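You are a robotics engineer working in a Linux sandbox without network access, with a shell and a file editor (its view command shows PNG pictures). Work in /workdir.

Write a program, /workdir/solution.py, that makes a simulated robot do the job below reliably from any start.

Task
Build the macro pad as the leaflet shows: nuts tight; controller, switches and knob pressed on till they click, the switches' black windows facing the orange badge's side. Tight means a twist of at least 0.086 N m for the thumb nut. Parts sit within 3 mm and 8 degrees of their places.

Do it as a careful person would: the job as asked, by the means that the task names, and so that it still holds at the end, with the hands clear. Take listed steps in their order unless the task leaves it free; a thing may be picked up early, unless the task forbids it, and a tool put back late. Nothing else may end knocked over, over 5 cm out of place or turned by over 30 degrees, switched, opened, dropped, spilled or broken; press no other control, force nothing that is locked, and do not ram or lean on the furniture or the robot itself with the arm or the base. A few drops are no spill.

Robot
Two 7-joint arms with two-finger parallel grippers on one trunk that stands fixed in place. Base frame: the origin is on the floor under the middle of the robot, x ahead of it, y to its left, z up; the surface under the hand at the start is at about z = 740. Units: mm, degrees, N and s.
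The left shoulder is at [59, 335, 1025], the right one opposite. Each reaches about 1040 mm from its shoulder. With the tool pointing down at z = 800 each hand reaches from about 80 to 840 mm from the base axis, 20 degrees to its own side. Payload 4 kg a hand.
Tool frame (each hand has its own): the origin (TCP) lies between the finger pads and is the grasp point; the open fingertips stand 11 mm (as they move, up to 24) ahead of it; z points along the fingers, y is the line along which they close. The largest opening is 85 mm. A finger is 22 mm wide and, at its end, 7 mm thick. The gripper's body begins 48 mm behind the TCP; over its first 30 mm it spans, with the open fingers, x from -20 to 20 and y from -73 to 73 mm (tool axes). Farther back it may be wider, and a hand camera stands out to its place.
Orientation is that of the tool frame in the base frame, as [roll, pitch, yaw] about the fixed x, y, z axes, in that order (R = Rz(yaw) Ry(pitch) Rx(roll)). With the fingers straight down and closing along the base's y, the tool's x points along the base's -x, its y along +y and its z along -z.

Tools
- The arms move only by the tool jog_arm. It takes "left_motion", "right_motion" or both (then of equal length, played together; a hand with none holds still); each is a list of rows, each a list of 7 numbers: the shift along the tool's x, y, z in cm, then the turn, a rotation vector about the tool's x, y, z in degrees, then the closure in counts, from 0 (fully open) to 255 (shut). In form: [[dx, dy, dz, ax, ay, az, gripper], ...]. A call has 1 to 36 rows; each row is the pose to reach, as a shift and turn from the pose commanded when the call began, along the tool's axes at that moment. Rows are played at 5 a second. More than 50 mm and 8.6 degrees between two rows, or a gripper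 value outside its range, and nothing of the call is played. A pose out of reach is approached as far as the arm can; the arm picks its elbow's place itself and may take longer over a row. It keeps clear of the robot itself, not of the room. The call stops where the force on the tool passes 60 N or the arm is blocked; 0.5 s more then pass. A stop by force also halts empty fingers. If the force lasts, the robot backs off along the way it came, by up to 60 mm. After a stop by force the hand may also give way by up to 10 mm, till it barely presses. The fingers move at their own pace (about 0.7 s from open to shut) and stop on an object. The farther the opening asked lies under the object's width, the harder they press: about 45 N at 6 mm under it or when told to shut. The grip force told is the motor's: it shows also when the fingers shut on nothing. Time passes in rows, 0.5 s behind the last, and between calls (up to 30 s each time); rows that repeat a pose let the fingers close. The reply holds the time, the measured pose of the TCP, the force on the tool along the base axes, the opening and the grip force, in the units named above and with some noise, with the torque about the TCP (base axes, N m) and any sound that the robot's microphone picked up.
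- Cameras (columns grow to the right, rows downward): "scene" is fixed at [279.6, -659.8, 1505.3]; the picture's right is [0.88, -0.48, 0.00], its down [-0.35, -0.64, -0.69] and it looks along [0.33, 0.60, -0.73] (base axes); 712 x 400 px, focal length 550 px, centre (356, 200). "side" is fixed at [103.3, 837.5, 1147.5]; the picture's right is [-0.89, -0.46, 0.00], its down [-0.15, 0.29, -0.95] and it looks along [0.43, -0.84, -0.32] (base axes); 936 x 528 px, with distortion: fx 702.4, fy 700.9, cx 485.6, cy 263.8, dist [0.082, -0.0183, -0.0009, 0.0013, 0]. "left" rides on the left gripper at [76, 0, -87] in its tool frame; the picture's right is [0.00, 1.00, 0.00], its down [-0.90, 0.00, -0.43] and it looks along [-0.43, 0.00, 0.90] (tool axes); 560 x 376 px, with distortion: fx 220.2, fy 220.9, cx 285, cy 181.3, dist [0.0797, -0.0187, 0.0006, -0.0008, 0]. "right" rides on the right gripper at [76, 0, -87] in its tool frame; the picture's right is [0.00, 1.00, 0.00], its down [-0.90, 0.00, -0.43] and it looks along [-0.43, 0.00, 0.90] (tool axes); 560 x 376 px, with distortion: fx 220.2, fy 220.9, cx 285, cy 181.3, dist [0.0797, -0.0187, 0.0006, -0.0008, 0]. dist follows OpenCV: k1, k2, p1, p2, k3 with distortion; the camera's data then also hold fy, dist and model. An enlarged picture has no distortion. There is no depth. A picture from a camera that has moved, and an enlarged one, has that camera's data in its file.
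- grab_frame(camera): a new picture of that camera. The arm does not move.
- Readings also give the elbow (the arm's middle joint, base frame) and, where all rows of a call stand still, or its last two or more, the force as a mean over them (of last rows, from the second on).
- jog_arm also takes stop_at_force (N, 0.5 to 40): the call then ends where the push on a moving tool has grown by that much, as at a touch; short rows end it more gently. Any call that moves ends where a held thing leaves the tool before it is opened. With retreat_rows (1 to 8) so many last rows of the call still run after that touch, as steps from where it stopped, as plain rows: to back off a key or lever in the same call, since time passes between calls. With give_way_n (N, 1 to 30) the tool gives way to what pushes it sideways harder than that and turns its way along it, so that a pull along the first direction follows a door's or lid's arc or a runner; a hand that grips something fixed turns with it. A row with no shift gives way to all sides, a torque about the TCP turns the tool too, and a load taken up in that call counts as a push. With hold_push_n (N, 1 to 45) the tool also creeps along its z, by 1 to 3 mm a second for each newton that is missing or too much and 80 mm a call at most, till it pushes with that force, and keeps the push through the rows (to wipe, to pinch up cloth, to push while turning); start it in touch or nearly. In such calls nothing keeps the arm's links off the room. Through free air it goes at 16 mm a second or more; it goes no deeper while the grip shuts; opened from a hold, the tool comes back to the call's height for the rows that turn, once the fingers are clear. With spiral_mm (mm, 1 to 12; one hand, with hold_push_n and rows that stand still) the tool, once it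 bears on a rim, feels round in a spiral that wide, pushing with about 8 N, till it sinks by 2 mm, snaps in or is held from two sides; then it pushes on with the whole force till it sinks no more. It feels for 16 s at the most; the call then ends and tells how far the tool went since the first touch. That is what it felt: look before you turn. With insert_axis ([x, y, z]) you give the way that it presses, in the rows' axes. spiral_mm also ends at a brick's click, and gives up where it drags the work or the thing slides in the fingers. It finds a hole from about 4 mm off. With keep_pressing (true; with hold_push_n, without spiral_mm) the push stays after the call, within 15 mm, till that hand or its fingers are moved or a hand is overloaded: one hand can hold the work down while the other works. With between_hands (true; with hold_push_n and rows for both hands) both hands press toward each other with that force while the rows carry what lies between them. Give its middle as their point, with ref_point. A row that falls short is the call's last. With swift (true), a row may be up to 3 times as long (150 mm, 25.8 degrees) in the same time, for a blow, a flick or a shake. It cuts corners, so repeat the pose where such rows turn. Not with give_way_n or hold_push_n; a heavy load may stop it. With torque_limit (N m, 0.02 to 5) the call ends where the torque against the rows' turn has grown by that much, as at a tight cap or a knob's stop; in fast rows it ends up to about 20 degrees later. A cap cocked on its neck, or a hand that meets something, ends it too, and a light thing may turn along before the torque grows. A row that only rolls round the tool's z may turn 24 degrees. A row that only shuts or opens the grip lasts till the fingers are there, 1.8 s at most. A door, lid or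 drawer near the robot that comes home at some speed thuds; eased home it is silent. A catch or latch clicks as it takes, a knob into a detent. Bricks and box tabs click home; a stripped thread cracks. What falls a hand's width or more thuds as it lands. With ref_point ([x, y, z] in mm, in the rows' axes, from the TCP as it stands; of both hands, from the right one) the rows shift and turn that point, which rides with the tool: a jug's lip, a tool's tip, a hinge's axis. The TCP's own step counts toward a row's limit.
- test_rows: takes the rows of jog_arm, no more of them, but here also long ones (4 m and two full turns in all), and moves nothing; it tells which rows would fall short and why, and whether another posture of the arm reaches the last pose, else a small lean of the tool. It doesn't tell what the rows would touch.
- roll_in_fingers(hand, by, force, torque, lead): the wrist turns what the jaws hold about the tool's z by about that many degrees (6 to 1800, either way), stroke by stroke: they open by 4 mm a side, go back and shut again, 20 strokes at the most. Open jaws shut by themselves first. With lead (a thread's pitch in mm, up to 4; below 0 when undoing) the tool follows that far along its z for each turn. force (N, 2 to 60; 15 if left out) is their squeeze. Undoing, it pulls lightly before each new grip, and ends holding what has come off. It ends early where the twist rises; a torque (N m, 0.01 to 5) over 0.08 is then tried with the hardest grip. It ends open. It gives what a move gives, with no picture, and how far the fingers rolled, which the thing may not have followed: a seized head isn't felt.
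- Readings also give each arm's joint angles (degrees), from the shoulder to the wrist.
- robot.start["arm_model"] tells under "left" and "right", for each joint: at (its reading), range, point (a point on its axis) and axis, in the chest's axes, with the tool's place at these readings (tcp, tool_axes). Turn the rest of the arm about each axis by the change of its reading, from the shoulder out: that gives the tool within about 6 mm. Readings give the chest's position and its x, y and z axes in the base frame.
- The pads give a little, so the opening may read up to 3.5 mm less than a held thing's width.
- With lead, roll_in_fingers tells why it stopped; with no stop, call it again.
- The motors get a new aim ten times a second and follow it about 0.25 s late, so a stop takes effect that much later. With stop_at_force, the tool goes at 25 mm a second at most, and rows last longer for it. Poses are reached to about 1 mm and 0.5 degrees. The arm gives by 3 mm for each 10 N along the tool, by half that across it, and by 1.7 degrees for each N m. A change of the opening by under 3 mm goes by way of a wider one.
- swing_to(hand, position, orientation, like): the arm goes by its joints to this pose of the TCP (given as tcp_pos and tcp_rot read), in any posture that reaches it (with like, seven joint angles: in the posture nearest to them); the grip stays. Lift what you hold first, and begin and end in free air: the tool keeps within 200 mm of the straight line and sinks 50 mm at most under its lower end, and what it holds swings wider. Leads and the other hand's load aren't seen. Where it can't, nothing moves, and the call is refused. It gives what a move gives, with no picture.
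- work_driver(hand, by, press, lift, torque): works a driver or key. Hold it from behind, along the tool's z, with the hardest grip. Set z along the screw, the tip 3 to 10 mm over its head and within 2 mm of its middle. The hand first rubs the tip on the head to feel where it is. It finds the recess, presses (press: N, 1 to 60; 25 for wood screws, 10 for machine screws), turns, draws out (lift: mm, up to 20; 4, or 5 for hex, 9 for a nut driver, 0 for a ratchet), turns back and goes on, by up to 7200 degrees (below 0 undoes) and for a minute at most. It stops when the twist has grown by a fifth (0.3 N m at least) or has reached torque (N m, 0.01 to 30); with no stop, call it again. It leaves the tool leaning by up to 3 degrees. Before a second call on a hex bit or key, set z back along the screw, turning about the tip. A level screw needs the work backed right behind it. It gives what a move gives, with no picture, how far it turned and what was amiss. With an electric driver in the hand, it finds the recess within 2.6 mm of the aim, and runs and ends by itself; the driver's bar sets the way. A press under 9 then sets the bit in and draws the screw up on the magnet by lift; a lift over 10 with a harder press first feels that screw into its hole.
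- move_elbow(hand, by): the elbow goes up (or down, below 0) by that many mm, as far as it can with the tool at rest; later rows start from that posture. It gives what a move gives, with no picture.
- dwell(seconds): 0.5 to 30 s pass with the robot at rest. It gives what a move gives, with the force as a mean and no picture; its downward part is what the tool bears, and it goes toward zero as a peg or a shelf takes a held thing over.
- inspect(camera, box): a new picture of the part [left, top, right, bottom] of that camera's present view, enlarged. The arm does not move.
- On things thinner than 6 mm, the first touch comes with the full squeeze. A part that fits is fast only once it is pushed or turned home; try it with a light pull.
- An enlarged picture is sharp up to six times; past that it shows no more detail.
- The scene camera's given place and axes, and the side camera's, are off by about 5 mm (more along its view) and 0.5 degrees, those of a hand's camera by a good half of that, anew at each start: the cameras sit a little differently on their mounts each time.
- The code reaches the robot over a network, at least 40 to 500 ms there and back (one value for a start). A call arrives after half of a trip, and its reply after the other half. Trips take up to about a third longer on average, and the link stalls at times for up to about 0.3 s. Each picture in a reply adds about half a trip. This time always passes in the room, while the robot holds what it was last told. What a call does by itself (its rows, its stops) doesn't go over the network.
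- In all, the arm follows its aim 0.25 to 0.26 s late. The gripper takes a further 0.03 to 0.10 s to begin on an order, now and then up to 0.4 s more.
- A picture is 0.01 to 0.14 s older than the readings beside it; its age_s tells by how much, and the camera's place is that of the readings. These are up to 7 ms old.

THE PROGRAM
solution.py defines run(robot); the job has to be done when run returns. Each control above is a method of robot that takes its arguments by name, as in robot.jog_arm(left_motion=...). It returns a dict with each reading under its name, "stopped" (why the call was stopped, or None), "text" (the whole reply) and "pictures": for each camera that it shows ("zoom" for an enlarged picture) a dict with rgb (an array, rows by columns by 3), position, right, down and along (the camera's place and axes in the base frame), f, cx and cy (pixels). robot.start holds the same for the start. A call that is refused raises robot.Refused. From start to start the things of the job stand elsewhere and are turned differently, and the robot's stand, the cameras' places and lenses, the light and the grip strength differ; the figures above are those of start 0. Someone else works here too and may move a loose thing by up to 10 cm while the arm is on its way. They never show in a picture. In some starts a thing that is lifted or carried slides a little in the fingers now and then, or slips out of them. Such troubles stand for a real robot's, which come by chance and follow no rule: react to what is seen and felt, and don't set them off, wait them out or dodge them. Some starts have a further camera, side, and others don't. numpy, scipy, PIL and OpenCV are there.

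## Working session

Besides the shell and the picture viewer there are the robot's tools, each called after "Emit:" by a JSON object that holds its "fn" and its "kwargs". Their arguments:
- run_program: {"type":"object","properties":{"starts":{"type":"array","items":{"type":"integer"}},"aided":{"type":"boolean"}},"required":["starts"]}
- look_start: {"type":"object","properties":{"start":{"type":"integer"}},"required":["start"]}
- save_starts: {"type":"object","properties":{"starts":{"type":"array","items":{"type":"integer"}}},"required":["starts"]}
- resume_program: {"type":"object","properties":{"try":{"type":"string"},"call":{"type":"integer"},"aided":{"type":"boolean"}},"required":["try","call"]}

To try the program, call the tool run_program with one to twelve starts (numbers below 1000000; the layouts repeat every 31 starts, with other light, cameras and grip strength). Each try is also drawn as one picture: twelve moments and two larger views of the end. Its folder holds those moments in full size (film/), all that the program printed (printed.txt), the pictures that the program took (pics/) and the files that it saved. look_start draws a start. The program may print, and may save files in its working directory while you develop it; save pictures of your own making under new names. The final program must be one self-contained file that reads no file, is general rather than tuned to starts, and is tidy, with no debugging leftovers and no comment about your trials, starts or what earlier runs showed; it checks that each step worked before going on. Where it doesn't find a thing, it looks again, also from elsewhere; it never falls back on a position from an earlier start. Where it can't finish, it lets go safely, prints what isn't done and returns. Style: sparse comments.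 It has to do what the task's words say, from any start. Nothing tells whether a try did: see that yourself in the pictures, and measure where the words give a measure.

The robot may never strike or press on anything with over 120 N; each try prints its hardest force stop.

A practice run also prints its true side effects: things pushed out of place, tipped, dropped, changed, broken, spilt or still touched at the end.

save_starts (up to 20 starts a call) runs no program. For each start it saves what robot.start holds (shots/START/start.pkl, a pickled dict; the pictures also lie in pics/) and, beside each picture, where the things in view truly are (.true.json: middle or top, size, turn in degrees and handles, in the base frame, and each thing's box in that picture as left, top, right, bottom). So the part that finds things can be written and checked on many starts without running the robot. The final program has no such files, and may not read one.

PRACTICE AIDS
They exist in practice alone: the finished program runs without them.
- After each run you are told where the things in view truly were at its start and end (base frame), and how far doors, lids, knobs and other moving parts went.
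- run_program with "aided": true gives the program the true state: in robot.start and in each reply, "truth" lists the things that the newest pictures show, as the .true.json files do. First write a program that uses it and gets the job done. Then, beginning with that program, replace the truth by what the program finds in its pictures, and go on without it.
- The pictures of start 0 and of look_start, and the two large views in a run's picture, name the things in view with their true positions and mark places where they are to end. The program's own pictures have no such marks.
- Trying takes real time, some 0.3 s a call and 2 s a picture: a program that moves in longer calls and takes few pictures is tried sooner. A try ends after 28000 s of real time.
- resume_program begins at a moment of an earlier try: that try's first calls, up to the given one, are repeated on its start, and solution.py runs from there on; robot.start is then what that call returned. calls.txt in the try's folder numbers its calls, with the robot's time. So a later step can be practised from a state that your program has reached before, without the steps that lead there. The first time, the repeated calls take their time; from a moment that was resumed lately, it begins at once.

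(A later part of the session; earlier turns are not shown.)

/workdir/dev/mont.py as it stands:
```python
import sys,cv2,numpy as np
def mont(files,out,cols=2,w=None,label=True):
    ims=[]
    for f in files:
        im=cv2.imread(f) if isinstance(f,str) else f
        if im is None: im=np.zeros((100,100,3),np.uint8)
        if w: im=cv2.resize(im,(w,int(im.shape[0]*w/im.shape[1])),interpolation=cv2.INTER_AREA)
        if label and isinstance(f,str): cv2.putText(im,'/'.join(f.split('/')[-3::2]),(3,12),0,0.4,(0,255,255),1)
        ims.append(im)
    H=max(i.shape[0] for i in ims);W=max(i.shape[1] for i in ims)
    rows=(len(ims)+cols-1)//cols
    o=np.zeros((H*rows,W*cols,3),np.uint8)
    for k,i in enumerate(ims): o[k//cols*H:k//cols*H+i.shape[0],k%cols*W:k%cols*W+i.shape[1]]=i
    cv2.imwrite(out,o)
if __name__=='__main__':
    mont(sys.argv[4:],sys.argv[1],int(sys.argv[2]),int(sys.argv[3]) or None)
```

```bash
cd /workdir; cat src/c_parts.py; cat dev/dbg.py; cat dev/env.py
```

```text
# ---------------------------------------------------------------- the kit, in the frame of the steel base

STUDS = [(-82, 19), (-82, -19), (82, 15), (82, -15)]
STUD_TOP = 28.0
DECK = 21.6
KEYS = [((col - 2) * 19.05, row * 9.525) for row in (1, -1) for col in range(5)]
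GREEN_KEYS = [KEYS[5], KEYS[4]]
WINDOWS = [(-61, 6.8, 21.4, 36.4), (61, 0, 14.6, 14.6)]
STUD_TIPS = spots(STUDS, STUD_TOP, 1.08)
SOCKETS = spots([(-61.1 + x, 5.8 + 2.54 * (k - 5.5)) for x in (-7.62, 7.62) for k in range(12)], 25.1, 0.5, 4)

BASE = Sheet("steel base", None, 0.0, 10.0, BY_ANY, prints=STUD_TIPS, bevel=0.3)
PLATES = [
    Sheet("bottom frame", "orange", 10.0, 5.0, BY_COLOUR, [(0, 0, 142, 40)], STUDS,
          handles=[(vec(x, 0, -1.0), 90, 21.0, 5.0) for x in (-81.5, 81.5)]),
    Sheet("circuit board", "board", 15.0, 1.6, BY_COLOUR, (), STUDS, spots(STUDS, 1.6, 4.2),
          handles=[(vec(-61.1, 5.8, 6.0), 90, 17.8, 10.1)]),
    Sheet("spacer frame", None, 16.6, 3.5, BY_LIGHT, [(0, 0, 96, 39)] + WINDOWS, STUDS,
          handles=[(vec(-81.85, 5, -1.8), 90, 20.3, 3.5)]),
    Sheet("switch plate", "blue", 20.1, 1.5, BY_COLOUR, [(x, y, 14.4, 14.4) for x, y in KEYS] + WINDOWS, STUDS,
          handles=[(vec(-81.85, 5, -2.5), 90, 20.3, 1.5)]),
]

# For mounting: where the fingertips go, the turn of their closing line, the width there, the part's top, the height above
# its seat at which it hovers, and that at which a stop means a miss. For moving it about: its waist and the widths there.
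Hold = namedtuple("Hold", "tips closing width top hover rim waist spans")


def switch_shape(colour):
    """The origin is under the flange; the window is on the -y side."""
    return Shape(
        f"{colour} switch", colour, 4, Hold((0, 0, 3.7), 0, 10.6, 6.2, 9.0, 2.8, (0, 0, 0.4), (15.4, 15.4)),
        (box(7.8, 7.8, (0, 0.8)), DARK),
        (tapered((7.3, 7.3, 0.8), (5.8, 4.9, 6.2), cut=0.6), PAINT),
        (tapered((6.95, 6.95, 0), (6.95, 6.95, -2.1), (6.1, 6.1, -5.2), cut=0.3), DARK),
        (drum((1.95, -5.2), (1.95, -7.0), (1.2, -8.25), sides=8), DARK),
        (box(2.9, (-6.5, -5.0), (1.8, 5.2)), DARK),
        (tapered((2.0, 2.0, 6.2), (2.0, 2.0, 9.8), cut=1.35), PAINT))


YELLOW, GREEN = switch_shape("yellow"), switch_shape("green")
NUT = Shape(
    "thumb nut", "brass", 360, Hold((0, 0, 5.5), 0, 15.6, 10.5, 9.0, 5.0, (0, 0, 7.5), (15.6, 15.6)),
    (drum((7.9, 3.0), (7.9, 10.5)), PAINT), (drum((4.8, 0), (4.8, 3.0)), PAINT),
    dot(7.9, 10.5, FACE), dot(2.15, 10.53, PIT), dot(4.8, 0, FACE), dot(2.15, -0.03, PIT))
KNOB = Shape(
    "knob", "red", 360, Hold((0, 0, 7.0), 0, 17.7, 16.0, 12.5, 7.0, (0, 0, 9.0), (17.7, 17.7)),
    (drum((8.8, 0), (8.8, 15.3), (8.55, 16.0)), PAINT), dot(3.1, 0, PIT))
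CONTROLLER = Shape(
    "controller", None, 1, Hold((0, -6.7, 5.0), 90, 18.1, 7.8, 6.5, 2.9, (0, 0, 7.0), (18.1, 33.5)),
    (box(9, 16.5, (6.2, 7.8)), DARK),
    *[(box((s * 6.35, s * 8.9), (-16.1, 14.3), (3.9, 6.2)), DARK) for s in (-1, 1)],
    *[(box((s * 7.2, s * 8.05), (-15.2, 13.6), (0, 3.9)), HIDDEN) for s in (-1, 1)],
    (box(4.45, (10, 17.4), (7.8, 11)), HIDDEN),
    *[(box(half, span, (7.8, 7.84)), BRIGHT) for half, span in ((2.4, (1.6, 6.4)), (2.8, (-6.3, 0.8)), (4.8, (-9.1, -6.8)), (4, (-11.6, -9.1)))])
SHAPES = [NUT, CONTROLLER, GREEN, YELLOW, KNOB]

# A place on the pad for a part, with the marks that show where exactly it is.
Slot = namedtuple("Slot", "name shape pose marks")
SLOTS = [Slot(f"thumb nut {k + 1}", NUT, Pose((*STUDS[n], DECK)), Flat(spots([STUDS[n]], STUD_TOP, 1.08))) for k, n in enumerate((0, 3, 1, 2))]
SLOTS.append(Slot("controller", CONTROLLER, Pose((-61.2, 6.7, 21.5)), Flat(SOCKETS)))
SLOTS += [Slot(f"green switch {k + 1}", GREEN, Pose((*key, DECK)), None) for k, key in enumerate(GREEN_KEYS)]
SLOTS += [Slot(f"yellow switch {k + 1}", YELLOW, Pose((*key, DECK)), None) for k, key in enumerate(key for key in KEYS if key not in GREEN_KEYS)]
SLOTS.append(Slot("knob", KNOB, Pose((61, 0, 25.2)), Flat(spots([(61, 0)], 34.8, 1.6))))

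import pickle, time, os
np.set_printoptions(precision=2, suppress=True, linewidth=170)
_n=[0]
def save_view(v,tag=''):
    d={k:x for k,x in v.__dict__.items() if k not in('cache','tool','rgb')}
    d['png']=cv2.imencode('.png',v.rgb)[1]
    if v.tool is not None: d['tool']=(v.tool.p,v.tool.R)
    d['tag']=tag; d['n']=_n[0]; _n[0]+=1; v.n=d['n']
    with open('views.pkl','ab') as f: pickle.dump(d,f)
    return v
def load_views(path):
    out=[]
    with open(path,'rb') as f:
        while True:
            try: d=pickle.load(f)
            except EOFError: return out
            v=View.__new__(View); v.__dict__.update(d); v.rgb=cv2.imdecode(d['png'],1); v.cache={}
            v.tool=Pose(*d['tool']) if 'tool' in d else None
            out.append(v)
def extra(r):
    return ' | '.join(l for l in r['text'].split('\n') if not l.startswith(('time:','left_','right_','chest','left joints','right joints')))
def show(a,tag=''):
    r=a.link.last; h=a.name
    print(tag,'t',r['time'],'p',r[h+'_tcp_pos'],'r',r[h+'_tcp_rot'],'F',a.force,'T',r[h+'_ft_torque'],'o',r[h+'_opening'],'g',r[h+'_grip_force'],extra(r)[:400])
Pose.__repr__=lambda s:f"<{s.p} tilt {s.tilt:.1f} yaw {s.yaw:.1f}>"

_calls=[0]; _link=[None]
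def note(*a):
    t=_link[0].last['time'] if _link[0] else 0
    print(f'[{_calls[0]} {t:.0f}s]',*[round(x,2) if isinstance(x,float) else x for x in a],flush=True)
_do=Link.do
def _do2(self,control,**a):
    _link[0]=self
    _calls[0]+=1
    r=_do(self,control,**a)
    if 'short by' in r['text'] or 'out of reach' in r['text']: note('   SHORT',extra(r)[:300])
    elif r.get('sound') or r.get('sounds') or 'sound' in r['text'] or 'heard' in r['text']: note('   SOUND',extra(r)[:200])
    return r
Link.do=_do2
_look=Arm.look
def _look2(self,*a,**k):
    v=_look(self,*a,**k); save_view(v,sys._getframe(1).f_code.co_name+'<'+sys._getframe(2).f_code.co_name); return v
import sys
Arm.look=_look2

def revive(robot,start):
    d=pickle.load(open(f'/workdir/shots/{start%31}/start.pkl','rb'))
    robot.start={**d,**robot.start,'pictures':d['pictures']}

import traceback
def trouble_text(t):
    return str(t) if isinstance(t,Setback) else traceback.format_exc()
_STOP=[99]
def _named():
    return {**{s.name:s for s in SHAPES+PLATES+[BASE]},**{'slot:'+s.name:s for s in SLOTS}}
def _plain(o):
    if isinstance(o,Slot): return ('@','slot:'+o.name)
    if isinstance(o,(Shape,Sheet)): return ('@',o.name)
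    if isinstance(o,Arm): return ('@',o.name)
    if isinstance(o,View):
        d={k:v for k,v in o.__dict__.items() if k not in('cache','rgb')}; d['cache']={}
        return ('view',_plain(d),cv2.imencode('.png',o.rgb)[1])
    if isinstance(o,dict): return ('dict',[(_plain(k),_plain(v)) for k,v in o.items()])
    if isinstance(o,(list,set,tuple)): return (type(o).__name__,[_plain(v) for v in o])
    if isinstance(o,(Pose,Chart,Sighting)): return ('obj',type(o).__name__,_plain({k:v for k,v in o.__dict__.items() if k not in('grid',)}))
    if isinstance(o,np.ndarray) and o.size>1e4: return ('big',o.astype(np.float16))
    return o
def _back(o,names):
    if not isinstance(o,tuple): return o
    if o[0]=='@': return names[o[1]]
    if o[0]=='big': return o[1].astype(np.float32)
    if o[0]=='dict': return {_back(k,names):_back(v,names) for k,v in o[1]}
    if o[0]=='view':
        v=View.__new__(View); v.__dict__.update(_back(o[1],names)); v.rgb=cv2.imdecode(o[2],1); return v
    if o[0]=='obj':
        c=globals()[o[1]]; v=c.__new__(c); v.__dict__.update(_back(o[2],names))
        if c is Chart: v.grid=level_grid((600,0),v.table+8,v.STEP,401,621)
        return v
    return {'list':list,'set':set,'tuple':tuple}[o[0]](_back(v,names) for v in o[1])
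class Stop(BaseException): pass
_chart=[None,None]
def checkpoint(job,k):
    d={a:b for a,b in job.__dict__.items() if a not in('link','arms','chart')}
    arms=[{a:b for a,b in arm.__dict__.items() if a not in('link',)} for arm in job.arms]
    for a in arms: a['lens']={**a['lens'],'rgb':np.zeros((376,560,3),np.uint8)[:,:,:1]}
    if job.chart is not None and job.chart is not _chart[0]:
        _chart[:]=job.chart,f'chart_{k}.pkl'; pickle.dump(_plain(job.chart),open(_chart[1],'wb'))
    lens=[a.pop('lens') for a in arms]
    pickle.dump((_plain(d),_plain(arms),[{**l,'rgb':None} for l in lens],_chart[1],_plain(job.chart.sightings) if job.chart else None,_calls[0],_n[0]),open(f'state_{k}.pkl','wb'))
    if k>=_STOP[0]: raise Stop()
    return f'call {_calls[0]}'
def restore(robot,run,k):
    d,arms,lens,chart,sightings,calls,n=pickle.load(open(f'/workdir/runs/{run}/state_{k}.pkl','rb'))
    robot.start={**robot.start,'pictures':{h:{**l,'rgb':np.zeros((376,560,3),np.uint8)} for h,l in zip(('left','right'),lens)}}
    if 'left_tcp_pos' not in robot.start: robot.start={**robot.start,**robot.dwell(seconds=0.5),'pictures':robot.start['pictures']}; calls+=1
    robot.start.setdefault('chest position',[0,0,1024.8])
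    job=Builder(robot); names={**_named(),**{a.name:a for a in job.arms}}
    job.__dict__.update(_back(d,names))
    for a,b in zip(job.arms,_back(arms,names)): a.__dict__.update(b)
    job.chart=_back(pickle.load(open(f'/workdir/runs/{run}/{chart}','rb')),names); job.chart.sightings=_back(sightings,names)
    _calls[0]=calls; _link[0]=job.link
    return job
def dev_run(robot,stop=99,resume=None):
    _STOP[0]=stop
    job=restore(robot,*resume) if resume else Builder(robot)
    try: print('LEFT',job.build(resume[1] if resume else 0))
    except Stop: pass
    job.finish(); note('END'); print(' '*900)
import glob,sys
sys.path.insert(0,'/workdir/dev')
from mont import mont
for _f in sorted(glob.glob('/workdir/src/*.py'))+['/workdir/dev/dbg.py']: exec(compile(open(_f).read(),_f,'exec'))
def V(run,tag=None):
    vs=load_views(glob.glob(f'/workdir/runs/{run}*/views.pkl')[0]); return [v for v in vs if tag is None or v.tag in (tag if isinstance(tag,tuple) else (tag,))]
def out(ims,name='m1',cols=3,w=None): mont([np.ascontiguousarray(i[...,::-1]) for i in ims],f'/workdir/dev/{name}.png',cols,w)
def overlay(v,shape,pose,half=None,k=2,reach=.5):
    im=cv2.resize(v.rgb,None,fx=k,fy=k,interpolation=cv2.INTER_CUBIC)
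    im=(255*(im/255.)**.7).astype(np.uint8)
    at,ac,gap,cl=edge_gaps(shape,pose,v,reach)
    for p,c,g in zip((v.project(at)+.5)*k-.5,cl,gap): cv2.circle(im,tuple(np.round(p).astype(int).tolist()),1,(255,0,255) if c>.5 and abs(g)<.25 else (0,255,255),-1)
    if half:
        c=((v.project(pose(shape.middle)))*k).astype(int); h=half*k
        im=cv2.copyMakeBorder(im,h,h,h,h,0); c=np.clip(c,0,np.array(im.shape[1::-1])-2*h); im=im[c[1]:c[1]+2*h,c[0]:c[0]+2*h]
    return im
def fit_dims(make,x0,sets,iters=4,**kw):
    x=dict(x0); keys=list(x)
    for it in range(iters):
        sh=make(**x)
        for s in sets: s[0]=refine(sh,s[0],s[1],reaches=(1,.6,.4),prior=s[2] if len(s)>2 else None)[0]
        def cost(sh):
            c=0;n=0
            for s in sets:
                p=refine(sh,s[0],s[1],reaches=(.5,),prior=s[2] if len(s)>2 else None)[0]
                for v in s[1]:
                    _,_,g,cl=edge_gaps(sh,p,v,.6); c+=(cl*np.exp(-.5*(g/.2)**2)-.5).sum()
            return -c
        for k in keys:
            d=[-.4,-.2,-.1,0,.1,.2,.4]; cs=[cost(make(**{**x,k:x[k]+e})) for e in d]; x[k]=round(x[k]+d[int(np.argmin(cs))],2)
        print(x,min(cs))
    return x
def old_views(s,tag):
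    out=[]
    for d in pickle.load(open(f'/workdir/runs/007_start{s}/shots.pkl','rb')):
        if d['tag']==tag:
            v=View(d); v.tool=Pose(d['tcp'],d['R']); v.opening=d['opening']; v.hand=d['hand']; v.truth=d.get('truth'); out.append(v)
    return out
def mosaic(vs,z=740,step=1.0):
    g=level_grid((620,0),z,step,int(760/step),int(1200/step))
    best=np.full(g.shape[:2],-1e9); im=np.zeros((*g.shape[:2],3),np.uint8)
    for v in vs:
        c,m=v.sample(g)
        d=g-v.pos; sc=-np.linalg.norm(d[...,:2],axis=-1)/np.abs(d[...,2])+np.minimum(m,30)/100
        sc[(m<1)|(d@v.axes[2]<0)]=-1e9
        k=sc>best; im[k]=c[k]; best[k]=sc[k]
    return im[::-1,::-1].copy()
def surveys(keys=None):
    sets={}
    for s in keys or (32,34,38,43,4,5,8,9,13):
        vs=V(f'019_start{s}','survey') if s>31 else old_views(s,'survey')
        for h in ('left','right'):
            g=white_gains([v for v in vs if v.hand==h])
            for v in vs:
                if v.hand==h: v.balance(g)
        sets[s]=vs
    return sets
def draw_chart(ch,poses=()):
    im=mosaic(ch.views,748)
    px=lambda p:(int(600-p[1]),int(380-(p[0]-620)))
    g=level_grid((620,0),0,1,760,1200)[::-1,::-1]
    im[(ch.room[ch.cell(g)]<=0)&(grow(ch.room[ch.cell(g)]>0,1))]=(0,255,255)
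    c=ch.card_height(g)>0; im[c]=im[c]*vec(1,.6,.6)
    for s in ch.sightings:
        sh,o=max(s.odds.items(),key=lambda x:x[1])
        cv2.circle(im,px(s.point),14,(255,0,255),1); cv2.putText(im,f"{sh.name[0].upper()}{o*100:.0f}",np.add(px(s.point),(14,5)).tolist(),0,.55,(255,0,0),2)
    for p in poses:
        if p is None: continue
        cv2.polylines(im,[np.array([px(q) for q in p([(92,28,0),(-92,28,0),(-92,-28,0),(92,-28,0)])])],True,(255,0,255),1); cv2.circle(im,px(p((82,0,0))),5,(255,0,255),-1)
    return im
def pairs(run):
    d=glob.glob(f'/workdir/runs/{run}*')[0]; vs=load_views(d+'/views.pkl'); out=[]
    with open(d+'/pairs.pkl','rb') as f:
        while True:
            try: a,b,p,o=pickle.load(f)
            except EOFError: return out
            out.append((vs[a],vs[b],p,o))
def crop(v,p,half=22,n=110):
    pt=Patch(v,p,None,half,2*half/n); return v.sample(pt.grid)[0][:n,:n].copy()
def crop_fit(v,shape,pose,half=20,n=120):
    p=pose(shape.middle); pt=Patch(v,p,None,half,2*half/n); im=v.sample(pt.grid)[0][:n,:n].copy()
    im=(255*(im/255.)**.7).astype(np.uint8)
    at,ac,gap,cl=edge_gaps(shape,pose,v,.5); d=at-v.pos
    uv=d@pt.axes.T*(norm(p-v.pos)/(d@pt.sight))[:,None]/pt.step+pt.n
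    for (x,y),c,g in zip(np.round(uv).astype(int),cl,gap):
        if 0<=x<n and 0<=y<n: im[y,x]=(255,0,255) if c>.5 and abs(g)<.3 else (0,255,255)
    return im
```

```bash
cd /workdir; for s in 0 13; do echo == $s; grep -v "^  *File\|^    " runs/021_start$s/printed.txt | cut -c1-220 | head -60; done
```

```text
== 0
[0 0s] STEP 0 survey of the table call 0
[18 20s] STEP 1 calibration of the left camera call 18
[34 55s] table 739.9 mount [-0.68  1.65  4.72 -0.14 -0.18  0.07]
[34 55s] STEP 2 calibration of the right camera call 34
[50 95s] table 740.0 mount [ 2.13 -0.16 -2.19 -0.34 -0.02 -0.07]
[50 95s] STEP 3 steel base call 50
[50 95s] bottom frame chart (0.7, 0.69, <[635.71 302.83 751.19] tilt 0.6 yaw -78.4>)
[50 95s] circuit board chart (0.84, 0.92, <[552.09 285.1  752.7 ] tilt 0.2 yaw -78.1>)
[50 95s] spacer frame chart (0.78, 0.92, <[468.78 267.45 751.83] tilt 0.1 yaw -78.1>)
[50 95s] switch plate chart (0.65, 0.81, <[718.49 320.04 752.67] tilt 0.8 yaw -78.1>)
[50 95s] steel base chart (0.7, 0.86, <[543.21  10.12 738.01] tilt 0.5 yaw -89.8>)
[54 114s] steel base <[542.81   9.58 739.48] tilt 0.0 yaw -90.0> scores [0.88, 0.64] from guess [-0.4  -0.53  1.47]
[54 114s] STEP 4 bottom frame call 54
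[59 125s] bottom frame <[635.1  302.44 751.53] tilt 0.2 yaw -78.2> scores [0.88, 0.73] from guess [-0.6  -0.39  0.34]
[59 125s] grip left final cost 0.0 3.36 lean 0.25 at [ 0.   0.  -1.8] crowd 0.0
[62 134s] took False -1.87 opening 56.0 force 37.5 off [0.06 0.69 1.47]
[65 139s] held <[-0.08 -0.04  0.97] tilt 0.9 yaw 0.0> 0.97 pad <[ 0.32  1.54 -0.01] tilt 0.0 yaw -0.2> 0.78
[70 148s] lowered False <[0.11 0.5  4.5 ] tilt 0.3 yaw -0.1>
[76 156s] laid <[0.07 0.31 0.02] tilt 0.2 yaw 0.0> 0.96 ends [ 0.12 -0.08]
[76 156s] STEP 5 circuit board call 76
[80 163s] circuit board <[551.94 285.02 752.17] tilt 0.3 yaw -78.0> scores [0.93, 0.57] from guess [-0.15 -0.07 -0.53]
[80 163s] grip left final cost 0.0 1.89 lean 0.26 at [ 0.   0.  -1.8] crowd 0.0
[83 170s] took False -0.42 opening 56.2 force 40.4 off [-0.44  1.02 -0.18]
[86 175s] held <[ 5.8  -0.05  0.02] tilt 0.1 yaw -0.2> 0.91 pad <[0.57 0.31 0.01] tilt 0.0 yaw -0.2> 0.96
[89 180s] lowered True <[ 0.55 -0.25 13.5 ] tilt 0.1 yaw 0.1>
[92 184s] held <[0.61 0.14 0.52] tilt 0.7 yaw 0.2> 0.95 pad <[0.45 0.01 0.  ] tilt 0.0 yaw -0.3> 0.95
[100 196s] lowered True <[ 1.34  0.89 14.27] tilt 0.2 yaw 0.2>
[103 199s] held <[ 0.4  -0.09 -0.35] tilt 0.3 yaw -0.1> 0.96 pad <[ 0.21 -0.15 -0.02] tilt 0.0 yaw -0.2> 0.97
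[111 212s] lowered True <[ 0.33  0.18 13.56] tilt 0.3 yaw 0.1>
[114 215s] held <[5.   0.05 0.21] tilt 0.3 yaw 0.1> 0.93 pad <[ 0.42  0.1  -0.02] tilt 0.0 yaw -0.2> 0.96
[118 222s] lowered True <[-0.09  1.15 13.3 ] tilt 0.2 yaw 0.0>
[121 229s] set down 2.26 lean 0.6 opening 56.2
[127 238s] circuit board <[387.11  68.93 740.33] tilt 0.6 yaw 90.0> scores [0.51, 0.52] from guess [ 1.11 -1.07  0.33]
[127 238s] grip left final cost 0.0 4.68 lean 0.59 at [ 0.   0.  -1.8] crowd 0.0
[130 246s] took False -0.32 opening 46.3 force 1.1 off [ 0.56 -1.87 -3.8 ]
circuit board: the fingers did not get the circuit board
[132 249s] TROUBLE the fingers did not get the circuit board
[156 290s] pad <[ 0.03  0.28 -0.22] tilt 0.0 yaw -0.0> 0.9
[156 290s] circuit board chart (0.82, 0.94, <[386.13  81.4  740.58] tilt 0.9 yaw -90.3>)
[160 299s] circuit board <[386.05  81.41 740.46] tilt 0.2 yaw -90.2> scores [0.95, 0.65] from guess [-0.08  0.01 -0.12]
[160 299s] spacer frame chart (0.76, 0.91, <[468.6  267.21 752.63] tilt 0.6 yaw -78.0>)
[160 299s] switch plate chart (0.65, 0.89, <[718.22 320.08 751.98] tilt 1.1 yaw -78.0>)
[160 299s] grip left final cost 0.0 3.29 lean 0.15 at [ 0.   0.  -1.8] crowd 0.0
[163 312s] took False -0.64 opening 44.8 force 1.8 off [ 2.01 -1.89 -4.37]
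circuit board: the fingers did not get the circuit board
[165 316s] TROUBLE the fingers did not get the circuit board
[189 355s] pad <[ 0.51  0.08 -0.21] tilt 0.0 yaw -0.0> 0.93
[189 355s] circuit board chart (0.81, 0.89, <[386.9   80.61 740.68] tilt 0.5 yaw -90.2>)
[193 363s] circuit board <[387.13  80.87 740.78] tilt 0.3 yaw -90.2> scores [0.95, 0.64] from guess [0.23 0.26 0.1 ]
[193 363s] spacer frame chart (0.76, 0.92, <[468.74 267.26 751.95] tilt 0.2 yaw -78.1>)
[193 363s] switch plate chart (0.65, 0.88, <[718.47 320.35 752.16] tilt 0.9 yaw -78.1>)
[193 363s] grip left final cost 1.58 4.79 lean 0.34 at [-20.    0.   -1.8] crowd 0.0
[198 378s] took False -0.47 opening 46.2 force 1.5 off [ 0.49 -1.14 -4.13]
circuit board: the fingers did not get the circuit board
[200 382s] TROUBLE the fingers did not get the circuit board
[224 423s] pad <[ 0.07  0.46 -0.03] tilt 0.0 yaw -0.1> 0.96
[224 423s] circuit board chart (0.82, 0.91, <[387.59  80.47 740.43] tilt 0.5 yaw -90.1>)
[228 431s] circuit board <[387.77  80.43 740.51] tilt 0.3 yaw -90.0> scores [0.93, 0.63] from guess [ 0.19 -0.04  0.08]
[228 431s] spacer frame chart (0.76, 0.9, <[468.56 267.37 751.89] tilt 0.4 yaw -78.0>)
[228 431s] switch plate chart (0.65, 0.89, <[718.23 320.01 752.34] tilt 0.9 yaw -78.1>)
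== 13
[0 0s] STEP 0 survey of the table call 0
[19 24s] STEP 1 calibration of the left camera call 19
[35 54s] table 739.9 mount [-1.44 -0.72  1.97  0.09  0.24 -0.01]
[35 54s] STEP 2 calibration of the right camera call 35
[51 88s] table 739.7 mount [-1.75 -1.47  5.05  0.   -0.14  0.24]
[51 88s] STEP 3 steel base call 51
[51 88s] bottom frame chart (0.75, 0.69, <[712.92 224.03 751.36] tilt 1.0 yaw -97.7>)
[51 88s] circuit board chart (0.82, 0.88, <[628.17 235.06 752.16] tilt 0.6 yaw -97.3>)
[51 88s] spacer frame chart (0.77, 0.93, <[544.02 246.01 752.48] tilt 1.2 yaw -97.3>)
[51 88s] switch plate chart (0.67, 0.77, <[796.43 213.26 752.81] tilt 1.9 yaw -97.5>)
[51 88s] steel base chart (0.68, 0.56, <[721.19  -8.32 742.01] tilt 0.3 yaw 117.0>)
[55 105s] steel base <[722.7   -8.31 739.31] tilt 0.2 yaw 117.0> scores [0.76, 0.51] from guess [ 1.51  0.01 -2.7 ]
[55 105s] grip right moving cost 36.0 38.7 lean 4.15 at [0. 0. 2.] crowd 0.01
[58 113s] took False -0.51 opening 56.5 force 38.3 off [ 1.09  0.07 -1.08]
[61 121s] set down -0.19 lean 3.85 opening 56.5
[67 127s] steel base <[433.63  33.53 739.35] tilt 0.1 yaw 117.0> scores [0.74, 0.49] from guess [-0.37 -0.47 -0.35]
[67 127s] STEP 4 bottom frame call 67
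[73 141s] bottom frame <[712.63 224.39 752.33] tilt 0.5 yaw -97.4> scores [0.92, 0.74] from guess [-0.29  0.36  0.97]
[73 141s] grip left final cost 0.0 8.01 lean 0.49 at [ 0.   0.  -1.8] crowd 0.0
[78 154s] took False -0.87 opening 55.8 force 34.5 off [-0.08  0.13  0.57]
[81 160s] held <[-0.04  0.03 -0.25] tilt 0.4 yaw -0.1> 0.96 pad <[-0.7  -0.01 -0.  ] tilt 0.0 yaw -0.8> 0.55
[89 172s] lowered False <[ 0.19 -0.22  2.48] tilt 0.1 yaw 0.2>
[95 179s] laid <[ 0.18 -0.12  0.34] tilt 0.1 yaw 0.1> 0.97 ends [0.31 0.37]
[95 179s] STEP 5 circuit board call 95
[99 184s] circuit board <[628.28 234.93 751.96] tilt 0.9 yaw -97.4> scores [0.93, 0.6] from guess [ 0.11 -0.13 -0.2 ]
[99 184s] grip left final cost 0.0 6.85 lean 0.86 at [ 0.   0.  -1.8] crowd 0.0
[102 194s] took False -0.2 opening 55.9 force 37.0 off [-0.13 -0.11 -0.2 ]
[105 201s] held <[-5.76 -0.19  0.05] tilt 0.3 yaw 0.1> 0.91 pad <[ 0.12  0.   -0.03] tilt 0.0 yaw 0.1> 0.93
[112 210s] lowered True <[-0.24  0.42 13.79] tilt 0.1 yaw -0.0>
[115 213s] held <[-5.   -0.03  0.08] tilt 0.1 yaw 0.0> 0.96 pad <[ 0.08 -0.25 -0.03] tilt 0.0 yaw 0.2> 0.92
[119 218s] lowered True <[-0.32 -0.32 13.78] tilt 0.1 yaw -0.0>
[122 221s] held <[-0.16 -0.    0.02] tilt 0.1 yaw 0.0> 0.96 pad <[-0.06 -0.22 -0.03] tilt 0.0 yaw 0.1> 0.96
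[127 228s] lowered True <[ 1.07  0.38 13.58] tilt 0.3 yaw 0.0>
[130 231s] held <[ 0.18  0.   -0.05] tilt 0.1 yaw -0.0> 0.96 pad <[ 0.   -0.07 -0.04] tilt 0.0 yaw 0.2> 0.95
[133 236s] lowered True <[-0.89 -0.11 13.65] tilt 0.2 yaw -0.0>
[136 242s] set down 2.62 lean 0.43 opening 55.9
[142 250s] circuit board <[451.35 240.62 740.1 ] tilt 0.3 yaw -93.0> scores [0.49, 0.5] from guess [-0.65 -3.38  0.4 ]
[142 250s] grip left final cost 0.0 7.7 lean 0.31 at [ 0.   0.  -1.8] crowd 0.0
[146 262s] took False -0.33 opening 46.8 force 2.1 off [-0.78  0.1  -4.26]
circuit board: the fingers did not get the circuit board
[148 265s] TROUBLE the fingers did not get the circuit board
[173 304s] pad <[ 0.32 -0.03 -0.01] tilt 0.0 yaw 0.1> 0.96
[173 304s] circuit board chart (0.85, 0.89, <[454.36 254.06 739.95] tilt 0.6 yaw 87.1>)
[177 312s] circuit board <[454.77 254.21 740.03] tilt 0.6 yaw 87.1> scores [0.95, 0.64] from guess [0.41 0.15 0.08]
[177 312s] spacer frame chart (0.77, 0.93, <[543.84 246.05 752.5 ] tilt 1.3 yaw -97.3>)
[177 312s] switch plate chart (0.68, 0.77, <[796.91 213.07 751.68] tilt 1.7 yaw -97.4>)
[177 312s] grip left final cost 0.0 3.81 lean 0.56 at [ 0.   0.  -1.8] crowd 0.0
[180 328s] took False 0.0 opening 46.6 force 0.7 off [ 0.39 -2.16 -4.23]
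circuit board: the fingers did not get the circuit board
[182 330s] TROUBLE the fingers did not get the circuit board
[206 364s] pad <[ 0.32 -0.1  -0.06] tilt 0.0 yaw 0.3> 0.96
[206 364s] circuit board chart (0.84, 0.85, <[454.38 253.72 739.75] tilt 1.8 yaw 87.0>)
[210 371s] circuit board <[453.98 254.03 740.14] tilt 0.4 yaw 87.1> scores [0.95, 0.64] from guess [-0.4   0.31  0.39]
[210 371s] spacer frame chart (0.76, 0.92, <[543.83 245.96 753.42] tilt 1.5 yaw -97.4>)
[210 371s] switch plate chart (0.68, 0.77, <[796.12 213.39 752.81] tilt 2.5 yaw -97.4>)
[210 371s] grip left final cost 1.58 5.36 lean 0.38 at [20.   0.  -1.8] crowd 0.0
[213 382s] took False 0.42 opening 46.5 force 1.3 off [ 0.8  -1.81 -4.33]
circuit board: the fingers did not get the circuit board
[215 385s] TROUBLE the fingers did not get the circuit board
[239 419s] pad <[0.36 0.04 0.02] tilt 0.0 yaw 0.1> 0.96
```

```bash
cd /workdir; cat src/b_fit.py
```

```text
# ---------------------------------------------------------------- shapes, and fitting them to pictures

AIR, PAINT, DARK, BRIGHT, HIDDEN, PIT, FACE = range(7)
BY_COLOUR, BY_LIGHT, BY_ANY = range(3)
HALF_LENGTH, HALF_WIDTH = 92.0, 28.0
HUES = {"yellow": (24, 6), "lemon": (26, 4.5), "brass": (22, 7), "green": (66, 11), "red": (-2, 7),
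        "orange": (11, 5), "board": (72, 10), "blue": (109, 6)}


def paint_map(view, colour):
    """How surely each pixel shows that colour, from 0 to 1."""
    if colour not in view.cache:
        rgb = blur(view.rgb.astype(np.float32), 0.6)
        hue = cv2.cvtColor(rgb, cv2.COLOR_RGB2HSV)[..., 0] / 2
        top = rgb.max(2)
        vivid = (top - rgb.min(2)) / (top + 12)
        middle, width = HUES[colour]
        least = 0.36 if colour == "blue" else 0.22
        paint = np.clip((vivid - least) / 0.16, 0, 1) * np.clip(2 - np.abs(wrap(hue - middle, 180)) / width, 0, 1)
        view.cache[colour] = (np.maximum(paint, glare_map(view)) if colour == "brass" else paint).astype(np.float32)
    return view.cache[colour]


def pixels_per_mm(view):
    return view.f[0] / max(view.pos[2] - 750, 90)


def ground_map(view):
    """The light of the surface round each pixel, without the small things on it."""
    if "ground" not in view.cache:
        light = light_map(view)
        scale = 0.5 / pixels_per_mm(view)
        small = cv2.resize(np.clip(light * 45, 0, 255).astype(np.uint8), None, fx=scale, fy=scale, interpolation=cv2.INTER_AREA)
        view.cache["ground"] = cv2.resize(cv2.medianBlur(small, 23).astype(np.float32) / 45, light.shape[::-1])
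    return view.cache["ground"]


def glare_map(view):
    """Small things that shine so brightly that they have lost their colour."""
    light = light_map(view)
    side = 2 * int(10 * pixels_per_mm(view)) + 1
    wide = cv2.morphologyEx(light, cv2.MORPH_OPEN, np.ones((side, side), np.uint8))
    return np.clip((light - np.maximum(wide, ground_map(view)) - 0.13) / 0.12, 0, 1) * np.clip((view.rgb[..., 0] - 205.0) / 25, 0, 1)


def light_map(view):
    if "light" not in view.cache:
        view.cache["light"] = np.log(blur(view.rgb.astype(np.float32).mean(2), 0.6) + 12)
    return view.cache["light"]


def edge_map(view):
    if "edge" not in view.cache:
        scale = pixels_per_mm(view)
        rgb = np.log(blur(view.rgb.astype(np.float32), 0.8 * scale) + 12)
        edge = np.hypot(cv2.Sobel(rgb, -1, 1, 0), cv2.Sobel(rgb, -1, 0, 1)).max(2) * scale / 8
        view.cache["edge"] = cv2.dilate(edge, disc(int(0.7 * scale + 0.5)))
    return view.cache["edge"]


def dark_mask(view):
    light = light_map(view)
    return np.minimum(ground_map(view), np.median(light) + 0.1) - light > 0.6


def layers(view, colour):
    key = ("layers", colour)
    if key not in view.cache:
        paint = paint_map(view, colour) if colour else np.zeros_like(light_map(view))
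        view.cache[key] = np.dstack([paint, light_map(view), np.sqrt(view.rgb.astype(np.float32).max(2))])
    return view.cache[key]


def box(x, y, z):
    x, y = ((-a, a) if np.isscalar(a) else a for a in (x, y))
    return np.array([[a, b, c] for a in x for b in y for c in z], float)


def tapered(*levels, cut=0.0):
    """Rectangles (half x, half y, z) above one another, with their corners cut."""
    return np.array([[sx * (x - a), sy * (y - cut + a), z] for x, y, z in levels
                     for sx in (-1, 1) for sy in (-1, 1) for a in {0.0, cut}])


def drum(*levels, at=(0, 0), sides=24):
    t = np.arange(sides) * 2 * np.pi / sides
    return np.array([[at[0] + r * math.cos(a), at[1] + r * math.sin(a), z] for r, z in levels for a in t])


def dot(radius, z, shade):
    return drum((radius, z - 0.01), (radius, z + 0.01), sides=24 if radius > 4 else 12), shade


class Solid:
    """A convex body."""

    def __init__(self, corners, shade):
        self.corners, self.shade = corners, shade
        hull = ConvexHull(corners)
        self.planes, face = np.unique(hull.equations.round(4) + 0.0, axis=0, return_inverse=True)
        face = face.ravel()
        self.edges = [(corners[np.delete(hull.simplices[i], k)], face[i], face[j])
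                      for i, around in enumerate(hull.neighbors) for k, j in enumerate(around) if i < j and face[i] != face[j]]

    def entry(self, eye, rays):
        """Where rays from the eye enter, in lengths of the ray; inf for a miss."""
        slope = rays @ self.planes[:, :3].T
        t = -(self.planes[:, :3] @ eye + self.planes[:, 3]) / np.where(np.abs(slope) < 1e-9, 1e-9, slope)
        enter, leave = np.where(slope < 0, t, 0).max(1), np.where(slope >= 0, t, np.inf).min(1)
        return np.where(enter < leave, enter, np.inf)


class Shape:
    """A small part, made of convex bodies; folds is how many turns about its z look nearly alike."""

    def __init__(self, name, colour, folds, hold, *solids):
        self.name, self.colour, self.folds, self.hold = name, colour, folds, hold
        self.round = folds > 4
        self.solids = [Solid(*s) for s in solids]
        self.corners = np.vstack([s.corners for s in self.solids])
        self.middle = (self.corners.min(0) + self.corners.max(0)) / 2
        self.radius = float(np.linalg.norm(self.corners - self.middle, axis=1).max())
        marks = []
        for solid in self.solids:
            for (a, b), i, j in solid.edges:
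                n = int(round(norm(b - a) / 1.3))
                marks += [[a + (b - a) * (k + 0.5) / n, unit(b - a), solid.planes[i, :3], solid.planes[j, :3]] for k in range(n)]
        self.marks = np.array(marks)

    def cast(self, eye, points):
        t = np.array([s.entry(eye, points - eye) for s in self.solids])
        return np.where(np.isinf(t.min(0)), AIR, np.array([s.shade for s in self.solids])[t.argmin(0)]), t.min(0)

    def outline(self, eye):
        """Visible edge points, the way across each toward its weaker side, and what tells the sides apart."""
        at, along, n1, n2 = self.marks.transpose(1, 0, 2)
        sight = unit(at - eye)
        keep = (((sight * n1).sum(1) < 0) | ((sight * n2).sum(1) < 0)) & (np.abs((sight * along).sum(1)) < 0.93)
        at, across = at[keep], unit(np.cross(sight[keep], along[keep]))
        shade, t = self.cast(eye, np.vstack([at - 0.04 * across, at + 0.04 * across, at - 0.45 * across, at + 0.45 * across]))
        (a, b, far_a, far_b), t = shade.reshape(4, -1), t.reshape(4, -1)
        keep = (a != b) & (a == far_a) & (b == far_b) & (a != HIDDEN) & (b != HIDDEN) & (np.abs(t[:2].min(0) - 1) * norm(eye) < 0.5)
        rank = np.array([1, 3, 0, 2, 0, 0, 3])
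        across = across * np.where(rank[a] > rank[b], 1, -1)[:, None]
        painted = np.where((a == PIT) | (b == PIT), 0, (rank[a] == 3).astype(int) + (rank[b] == 3))
        return at[keep], across[keep], np.array([BY_LIGHT, BY_COLOUR, BY_ANY])[painted[keep]]


class Flat:
    """Edges on level faces. Each mark: a point, the way out across the edge, its cue and the height of the wall below it."""

    def __init__(self, marks, colour=None):
        self.marks, self.colour = np.array(marks), colour
        self.middle = vec(0, 0, np.median(self.marks[:, 2]))

    def outline(self, eye):
        at, out = self.marks[:, :3], np.c_[self.marks[:, 3:5], np.zeros(len(self.marks))]
        sight = unit(at - eye)
        keep = (-(sight * out).sum(1) * self.marks[:, 6] < 0.12) & (sight[:, 2] < -0.3)
        across = unit(np.cross(sight, np.cross(EZ, out)))
        across *= np.sign((across * out).sum(1))[:, None]
        return at[keep], across[keep], self.marks[keep, 5].astype(int)


def ring(x, y, r, sides=16):
    return [(vec(x, y) + r * n, n) for n in drum((1, 0), sides=sides)[:, :2]]


def border(x, y, half_x, half_y, corner):
    sides = ((vec(1, 0), half_y, half_x), (vec(-1, 0), half_y, half_x), (vec(0, 1), half_x, half_y), (vec(0, -1), half_x, half_y))
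    return [(vec(x, y) + n * out + n[::-1] * s, n) for n, half, out in sides
            for s in np.linspace(corner - half, half - corner, int((half - corner) / 1.5) + 1)]


def spots(places, z, radius, sides=16):
    """Marks for round spots that are brighter than their surroundings."""
    return [(*p, z, *n, BY_LIGHT, 0) for x, y in places for p, n in ring(x, y, radius, sides)]


class Sheet(Flat):
    """A plate. Each handle: where the fingertips go, the way they close, and the width and top of what they meet."""

    def __init__(self, name, colour, seat, thick, cue, windows=(), holes=(), prints=(), handles=(), bevel=0.0):
        marks = [(*p, thick, *n, cue, thick) for p, n in border(0, 0, HALF_LENGTH - bevel, HALF_WIDTH - bevel, 6 - bevel)]
        for x, y, w, h in windows:
            marks += [(*p, thick, *-n, cue, thick) for p, n in border(x, y, w / 2, h / 2, 1)]
        for x, y in holes:
            marks += [(*p, thick, *-n, BY_LIGHT if prints else cue, thick) for p, n in ring(x, y, 2.4)]
        super().__init__(marks + list(prints), colour)
        self.name, self.seat, self.thick = name, seat, thick
        self.hollow = max([(w / 2, h / 2) for x, y, w, h in windows if w > 50], default=(0, 0))
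        self.corners = box(HALF_LENGTH, HALF_WIDTH, (0, thick))
        self.solids = [Solid(self.corners, HIDDEN)]
        self.handles = [(vec(x, 0, max(thick - 8, -1.8)), 0, 2 * HALF_WIDTH, thick) for x in (0, 20, -20, 40, -40, 62, -62)] + list(handles)


def beyond(pose, points):
    """How far points lie outside the outline of a plate at this pose."""
    local = np.abs(pose.inv()(points))
    return np.maximum(local[..., 0] - HALF_LENGTH, local[..., 1] - HALF_WIDTH)


def finger_solids(opening):
    tip, gap = tip_ahead(opening), opening / 2 - 0.8
    return [Solid(corners * vec(1, s, 1), HIDDEN) for s in (-1, 1)
            for corners in (box(12, (gap, gap + 9), (-22, tip + 1)), box(19, (gap - 3, gap + 32), (-60, tip - 36)))
            ] + [Solid(box(21, 60, (-90, -44)), HIDDEN)]


def unblocked(view, points, blockers=()):
    free = view.margin(view.project(points)) > 4
    if view.tool is not None:
        if "fingers" not in view.cache:
            view.cache["fingers"] = finger_solids(view.opening)
        blockers = [*blockers, (view.tool, view.cache["fingers"])]
    for pose, solids in blockers:
        back = pose.inv()
        eye = back(view.pos)
        rays = back(points) - eye
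        for solid in solids:
            free &= solid.entry(eye, rays) > 1
    return free


def edge_gaps(shape, pose, view, reach, blockers=()):
    """For each visible edge point: how far off the picture shows the edge, and how clearly."""
    at, across, cue = shape.outline(pose.inv()(view.pos))
    at, across = pose(at), across @ pose.R.T
    keep = unblocked(view, at, blockers)
    at, across, cue = at[keep], across[keep], cue[keep]
    if not len(at):
        return at, across, np.zeros(0), np.zeros(0)
    pixel = norm(pose(shape.middle) - view.pos) / view.f[0]
    step = max(0.5 * pixel, reach / 14)
    span = max(1, int(round(1.3 * pixel / step)))
    n = int(math.ceil(max(reach, 1.5 * pixel) / step)) + span + 1
    s = np.arange(-n, n + 1) * step
    profile = view.sample(at[:, None] + across[:, None] * s[:, None], layers(view, shape.colour))[0]
    drop = profile[:, :-2 * span] - profile[:, 2 * span:]
    s = s[span:-span]
    cue = cue[:, None]
    shift = np.abs(drop[..., 2])
    clear = np.where(cue == BY_COLOUR, drop[..., 0] / 0.35, np.where(cue == BY_LIGHT, drop[..., 1], np.abs(drop[..., 1])) / 0.16)
    clear = np.maximum(clear, 0)
    sharp = np.where(cue == BY_COLOUR, np.minimum(clear, 1) * (0.5 + shift + 0.3 * clear), np.sqrt(clear * (shift + 0.02)))
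    best = (sharp / (sharp + 2.0) * np.exp(-0.5 * (s / (1.2 * s[-1])) ** 2))[:, 1:-1].argmax(1) + 1
    rows = np.arange(len(at))
    low, mid, high = (sharp[rows, best + k] for k in (-1, 0, 1))
    gap = s[best] + step * np.clip(0.5 * (high - low) / np.maximum(2 * mid - low - high, 1e-6), -1, 1)
    return at, across, gap, np.minimum(clear[rows, best], 1)


def refine(shape, pose, views, reaches=(2.0, 1.2, 0.7, 0.5, 0.4), prior=None, blockers=()):
    """Fits the pose to the pictures. The prior is a pose and its doubts: three in mm, three in degrees, in its own axes."""
    score = 0.0
    for reach in reaches:
        found = [edge_gaps(shape, pose, view, reach, blockers) for view in views]
        at, across, gap, clear = (np.concatenate(part) for part in zip(*found))
        if len(at) < 10:
            return pose, 0.0
        pixel = np.concatenate([np.full(len(f[0]), norm(pose.p - v.pos) / v.f[0]) for f, v in zip(found, views)])
        pivot = pose(shape.middle)
        J = np.c_[across, np.cross(at - pivot, across) * math.pi / 180]
        H0, g0 = np.diag(1 / vec(4, 4, 4, 15, 15, 15) ** 2), np.zeros(6)
        if prior is not None:
            A = np.kron(np.eye(2), prior[0].R.T) / np.asarray(prior[1], float)[:, None]
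            H0 = H0 + A.T @ A
            g0 = A.T @ A @ np.r_[prior[0](shape.middle) - pivot, rotvec(prior[0].R @ pose.R.T)]
        x = np.zeros(6)
        for scale in (reach, reach / 2, reach / 4, reach / 4):
            w = clear / (1 + ((gap - J @ x) / np.maximum(scale, 0.6 * pixel)) ** 2) ** 2 / (0.25 + pixel) ** 2
            x = np.linalg.solve(J.T @ (J * w[:, None]) + H0, J.T @ (w * gap) + g0)
        R = turn(x[3:]) @ pose.R
        pose = Pose(pivot + x[:3] - R @ shape.middle, R)
        score = float(np.mean(clear * np.exp(-0.5 * ((gap - J @ x) / (0.12 + 0.7 * pixel)) ** 2)))
    return pose, score


class Patch:
    """The surroundings of a point as one camera sees them, for comparing with drawn shapes."""

    def __init__(self, view, point, colour, half, step, blockers=()):
        self.view, self.point, self.step = view, point, step
        self.n = int(half / step)
        self.sight = unit(point - view.pos)
        u = unit(np.cross(view.axes[1], self.sight))
        self.axes = np.array([u, np.cross(self.sight, u)])
        s = np.arange(-self.n, self.n + 1) * step
        self.grid = point + s[None, :, None] * self.axes[0] + s[:, None, None] * self.axes[1]
        seen = view.sample(self.grid, layers(view, colour))[0]
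        self.free = unblocked(view, self.grid.reshape(-1, 3), blockers).reshape(self.grid.shape[:2])
        self.paint, light = seen[..., 0], seen[..., 1]
        rim = np.hypot(*np.meshgrid(s, s)) > 0.75 * half
        around = light[rim & self.free & (self.paint < 0.3)]
        ground = np.percentile(around, 35) if len(around) else light.max()
        self.dark = np.clip((ground - light - 0.12) / np.clip(0.45 * (ground - 3.5), 0.18, 0.5), 0, 1) * (1 - self.paint)
        self.bright = np.clip((light - ground + 0.1) / 0.3, 0, 1)
        pit = np.clip((cv2.morphologyEx(light, cv2.MORPH_CLOSE, disc(int(3.6 / step))) - light - 0.1) / 0.25, 0, 1)
        self.gain = {PAINT: 2 * self.paint - 1, FACE: 2 * self.paint - 1, PIT: 7 * pit - 2,
                     DARK: 1.5 * self.dark - 0.8 - 0.7 * self.paint, BRIGHT: 2 * self.bright - 0.7}
        self.gain = {k: (g * self.free).astype(np.float32) for k, g in self.gain.items()}

    def draw(self, shape, pose, n):
        image = np.zeros((2 * n + 1, 2 * n + 1), np.uint8)
        eye = pose.inv()(self.view.pos)
        distance = norm(self.point - self.view.pos)
        order = sorted(shape.solids, key=lambda s: -abs(s.corners[:, 2].mean() - eye[2]))
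        for solid in order:
            d = pose(solid.corners) - self.view.pos
            uv = d @ self.axes.T * (distance / (d @ self.sight))[:, None] / self.step + n
            cv2.fillConvexPoly(image, cv2.convexHull((uv * 16).astype(np.int32)), solid.shade, shift=4)
        return image

    def fit(self, shape, R):
        """How well the shape, turned by R, fits with its middle at each place of the patch."""
        n = min(int(shape.radius / self.step), self.n - 1)
        image = self.draw(shape, Pose(self.point - R @ shape.middle, R), n)
        fit = sum(cv2.matchTemplate(self.gain[k], (image == k).astype(np.float32), cv2.TM_CCORR) for k in self.gain if (image == k).any())
        return fit * self.step ** 2

    def best(self, shape, R):
        fit = self.fit(shape, R)
        row, col = np.unravel_index(fit.argmax(), fit.shape)
        return float(fit[row, col]), self.point + (vec(col, row) - len(fit) // 2) * self.step @ self.axes

    def best_of(self, shape, R, points):
        fit, d = self.fit(shape, R), points - self.view.pos
        uv = d @ self.axes.T * (norm(self.point - self.view.pos) / (d @ self.sight))[:, None] / self.step + len(fit) // 2
        fit = cv2.remap(cv2.dilate(fit, disc(1)), *uv.T[..., None].astype(np.float32), cv2.INTER_LINEAR, borderValue=-200).ravel()
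        return float(fit.max()), points[fit.argmax()]


def agreement(shape, pose, view, blockers=()):
    """From 1, where the picture shows the shape's colours and no more of them, down to 0."""
    patch = Patch(view, pose(shape.middle), shape.colour, shape.radius + 5, 0.4, blockers)
    back = pose.inv()
    shade = shape.cast(back(view.pos), back(patch.grid.reshape(-1, 3)))[0].reshape(patch.free.shape)
    inside = np.isin(shade, (PAINT, DARK, BRIGHT, FACE)) & patch.free
    halo = grow(shade != AIR, 4) & ~grow(shade != AIR, 1) & patch.free
    right = np.choose(shade, [0, patch.paint, np.maximum(patch.dark, 0.4 - patch.paint), patch.bright, 0, 0, patch.paint])
    return float((right[inside].sum() - patch.paint[halo].sum()) / max(inside.sum(), 100))


def attitudes(shape, upright):
    """Orientations to try, about 15 degrees apart."""
    tilts = (15, 30, 50, 72, 90, 110, 125, 140, 160, 180) if shape.folds > 1 else (25, 90, 180)
    for tilt in (0,) if upright else tilts:
        flat = tilt in (0, 180)
        for heading in (0,) if flat else range(0, 360, 15 if shape.folds > 1 else 30):
            for spin in range(0, 360 // shape.folds, 12 if flat else 45):
                yield rz(heading) @ turn([tilt, 0, 0]) @ rz(spin)


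def variants(shape, pose):
    """Poses that look much alike."""
    if shape.folds == 4:
        turns = [rz(90 * k) for k in range(4)]
    else:
        turns = [np.eye(3), turn([180, 0, 0]) if shape.round else rz(180)]
    return [pose @ Pose(shape.middle - R @ shape.middle, R) for R in turns]


def merit(shape, pose, views, blockers=()):
    edges = []
    for view in views:
        _, _, gap, clear = edge_gaps(shape, pose, view, 0.5, blockers)
        edges += list(clear * np.exp(-0.5 * (gap / 0.3) ** 2))
    sharp = 0.5 + (sum(edges) - 0.5 * len(edges)) / (0.6 * len(edges) + 30 * len(views))
    return 0.5 * sharp + 0.5 * float(np.mean([agreement(shape, pose, view, blockers) for view in views]))


def recognise(shape, point, views, table, upright):
    """The pose of such a part near the point, from a view from above and a slanted one, and its merit."""
    above, aslant = (Patch(view, point, shape.colour, shape.radius + more, 0.6) for view, more in zip(views, (8, 20)))
    tried = []
    for R in attitudes(shape, upright):
        first, middle = above.best(shape, R)
        heights = table + ((shape.middle - shape.corners) @ R[2]).max() + np.arange(-1.5, 36, 0.7)
        ray = middle - views[0].pos
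        second, middle = aslant.best_of(shape, R, views[0].pos + ray * ((heights - views[0].pos[2]) / ray[2])[:, None])
        tried.append((first + second, Pose(middle - R @ shape.middle, R)))
    starts = []
    for _, pose in sorted(tried, key=lambda t: -t[0]):
        if len(starts) < 5 and all(angle(pose.R[:, 2], other.R[:, 2]) > 22 for other in starts):
            starts.append(pose)

    def polish(poses, reaches):
        poses = [refine(shape, pose, views, reaches, (pose, (9, 9, 9, 0.5, 0.5, 30)) if upright else None)[0] for pose in poses]
        sunk = [max(table - 1.5 - pose(shape.corners)[:, 2].min(), 0) for pose in poses]
        return sorted(((merit(shape, pose, views) - 0.03 * depth, pose) for pose, depth in zip(poses, sunk)), key=lambda t: -t[0])

    rough = polish(starts, (2.0, 1.5, 1.0, 0.6))
    score, pose = polish([alike for _, pose in rough[:2] for alike in variants(shape, pose) if not upright or alike.tilt < 90], (1.5, 1.0, 0.6, 0.4))[0]
    return pose, score


def identify(shapes, point, views, table):
    """Ranks the shapes by how well each explains the thing at the point: (merit, shape, pose)."""
    best = {}
    for upright in (True, False):
        for shape in shapes:
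            pose, score = recognise(shape, point, views, table, upright)
            score += 0.04 * upright
            if shape not in best or score > best[shape][0]:
                best[shape] = score, shape, pose
            if score > (0.905 if upright else 0.8):
                return sorted(best.values(), key=lambda t: -t[0])
    return sorted(best.values(), key=lambda t: -t[0])
```

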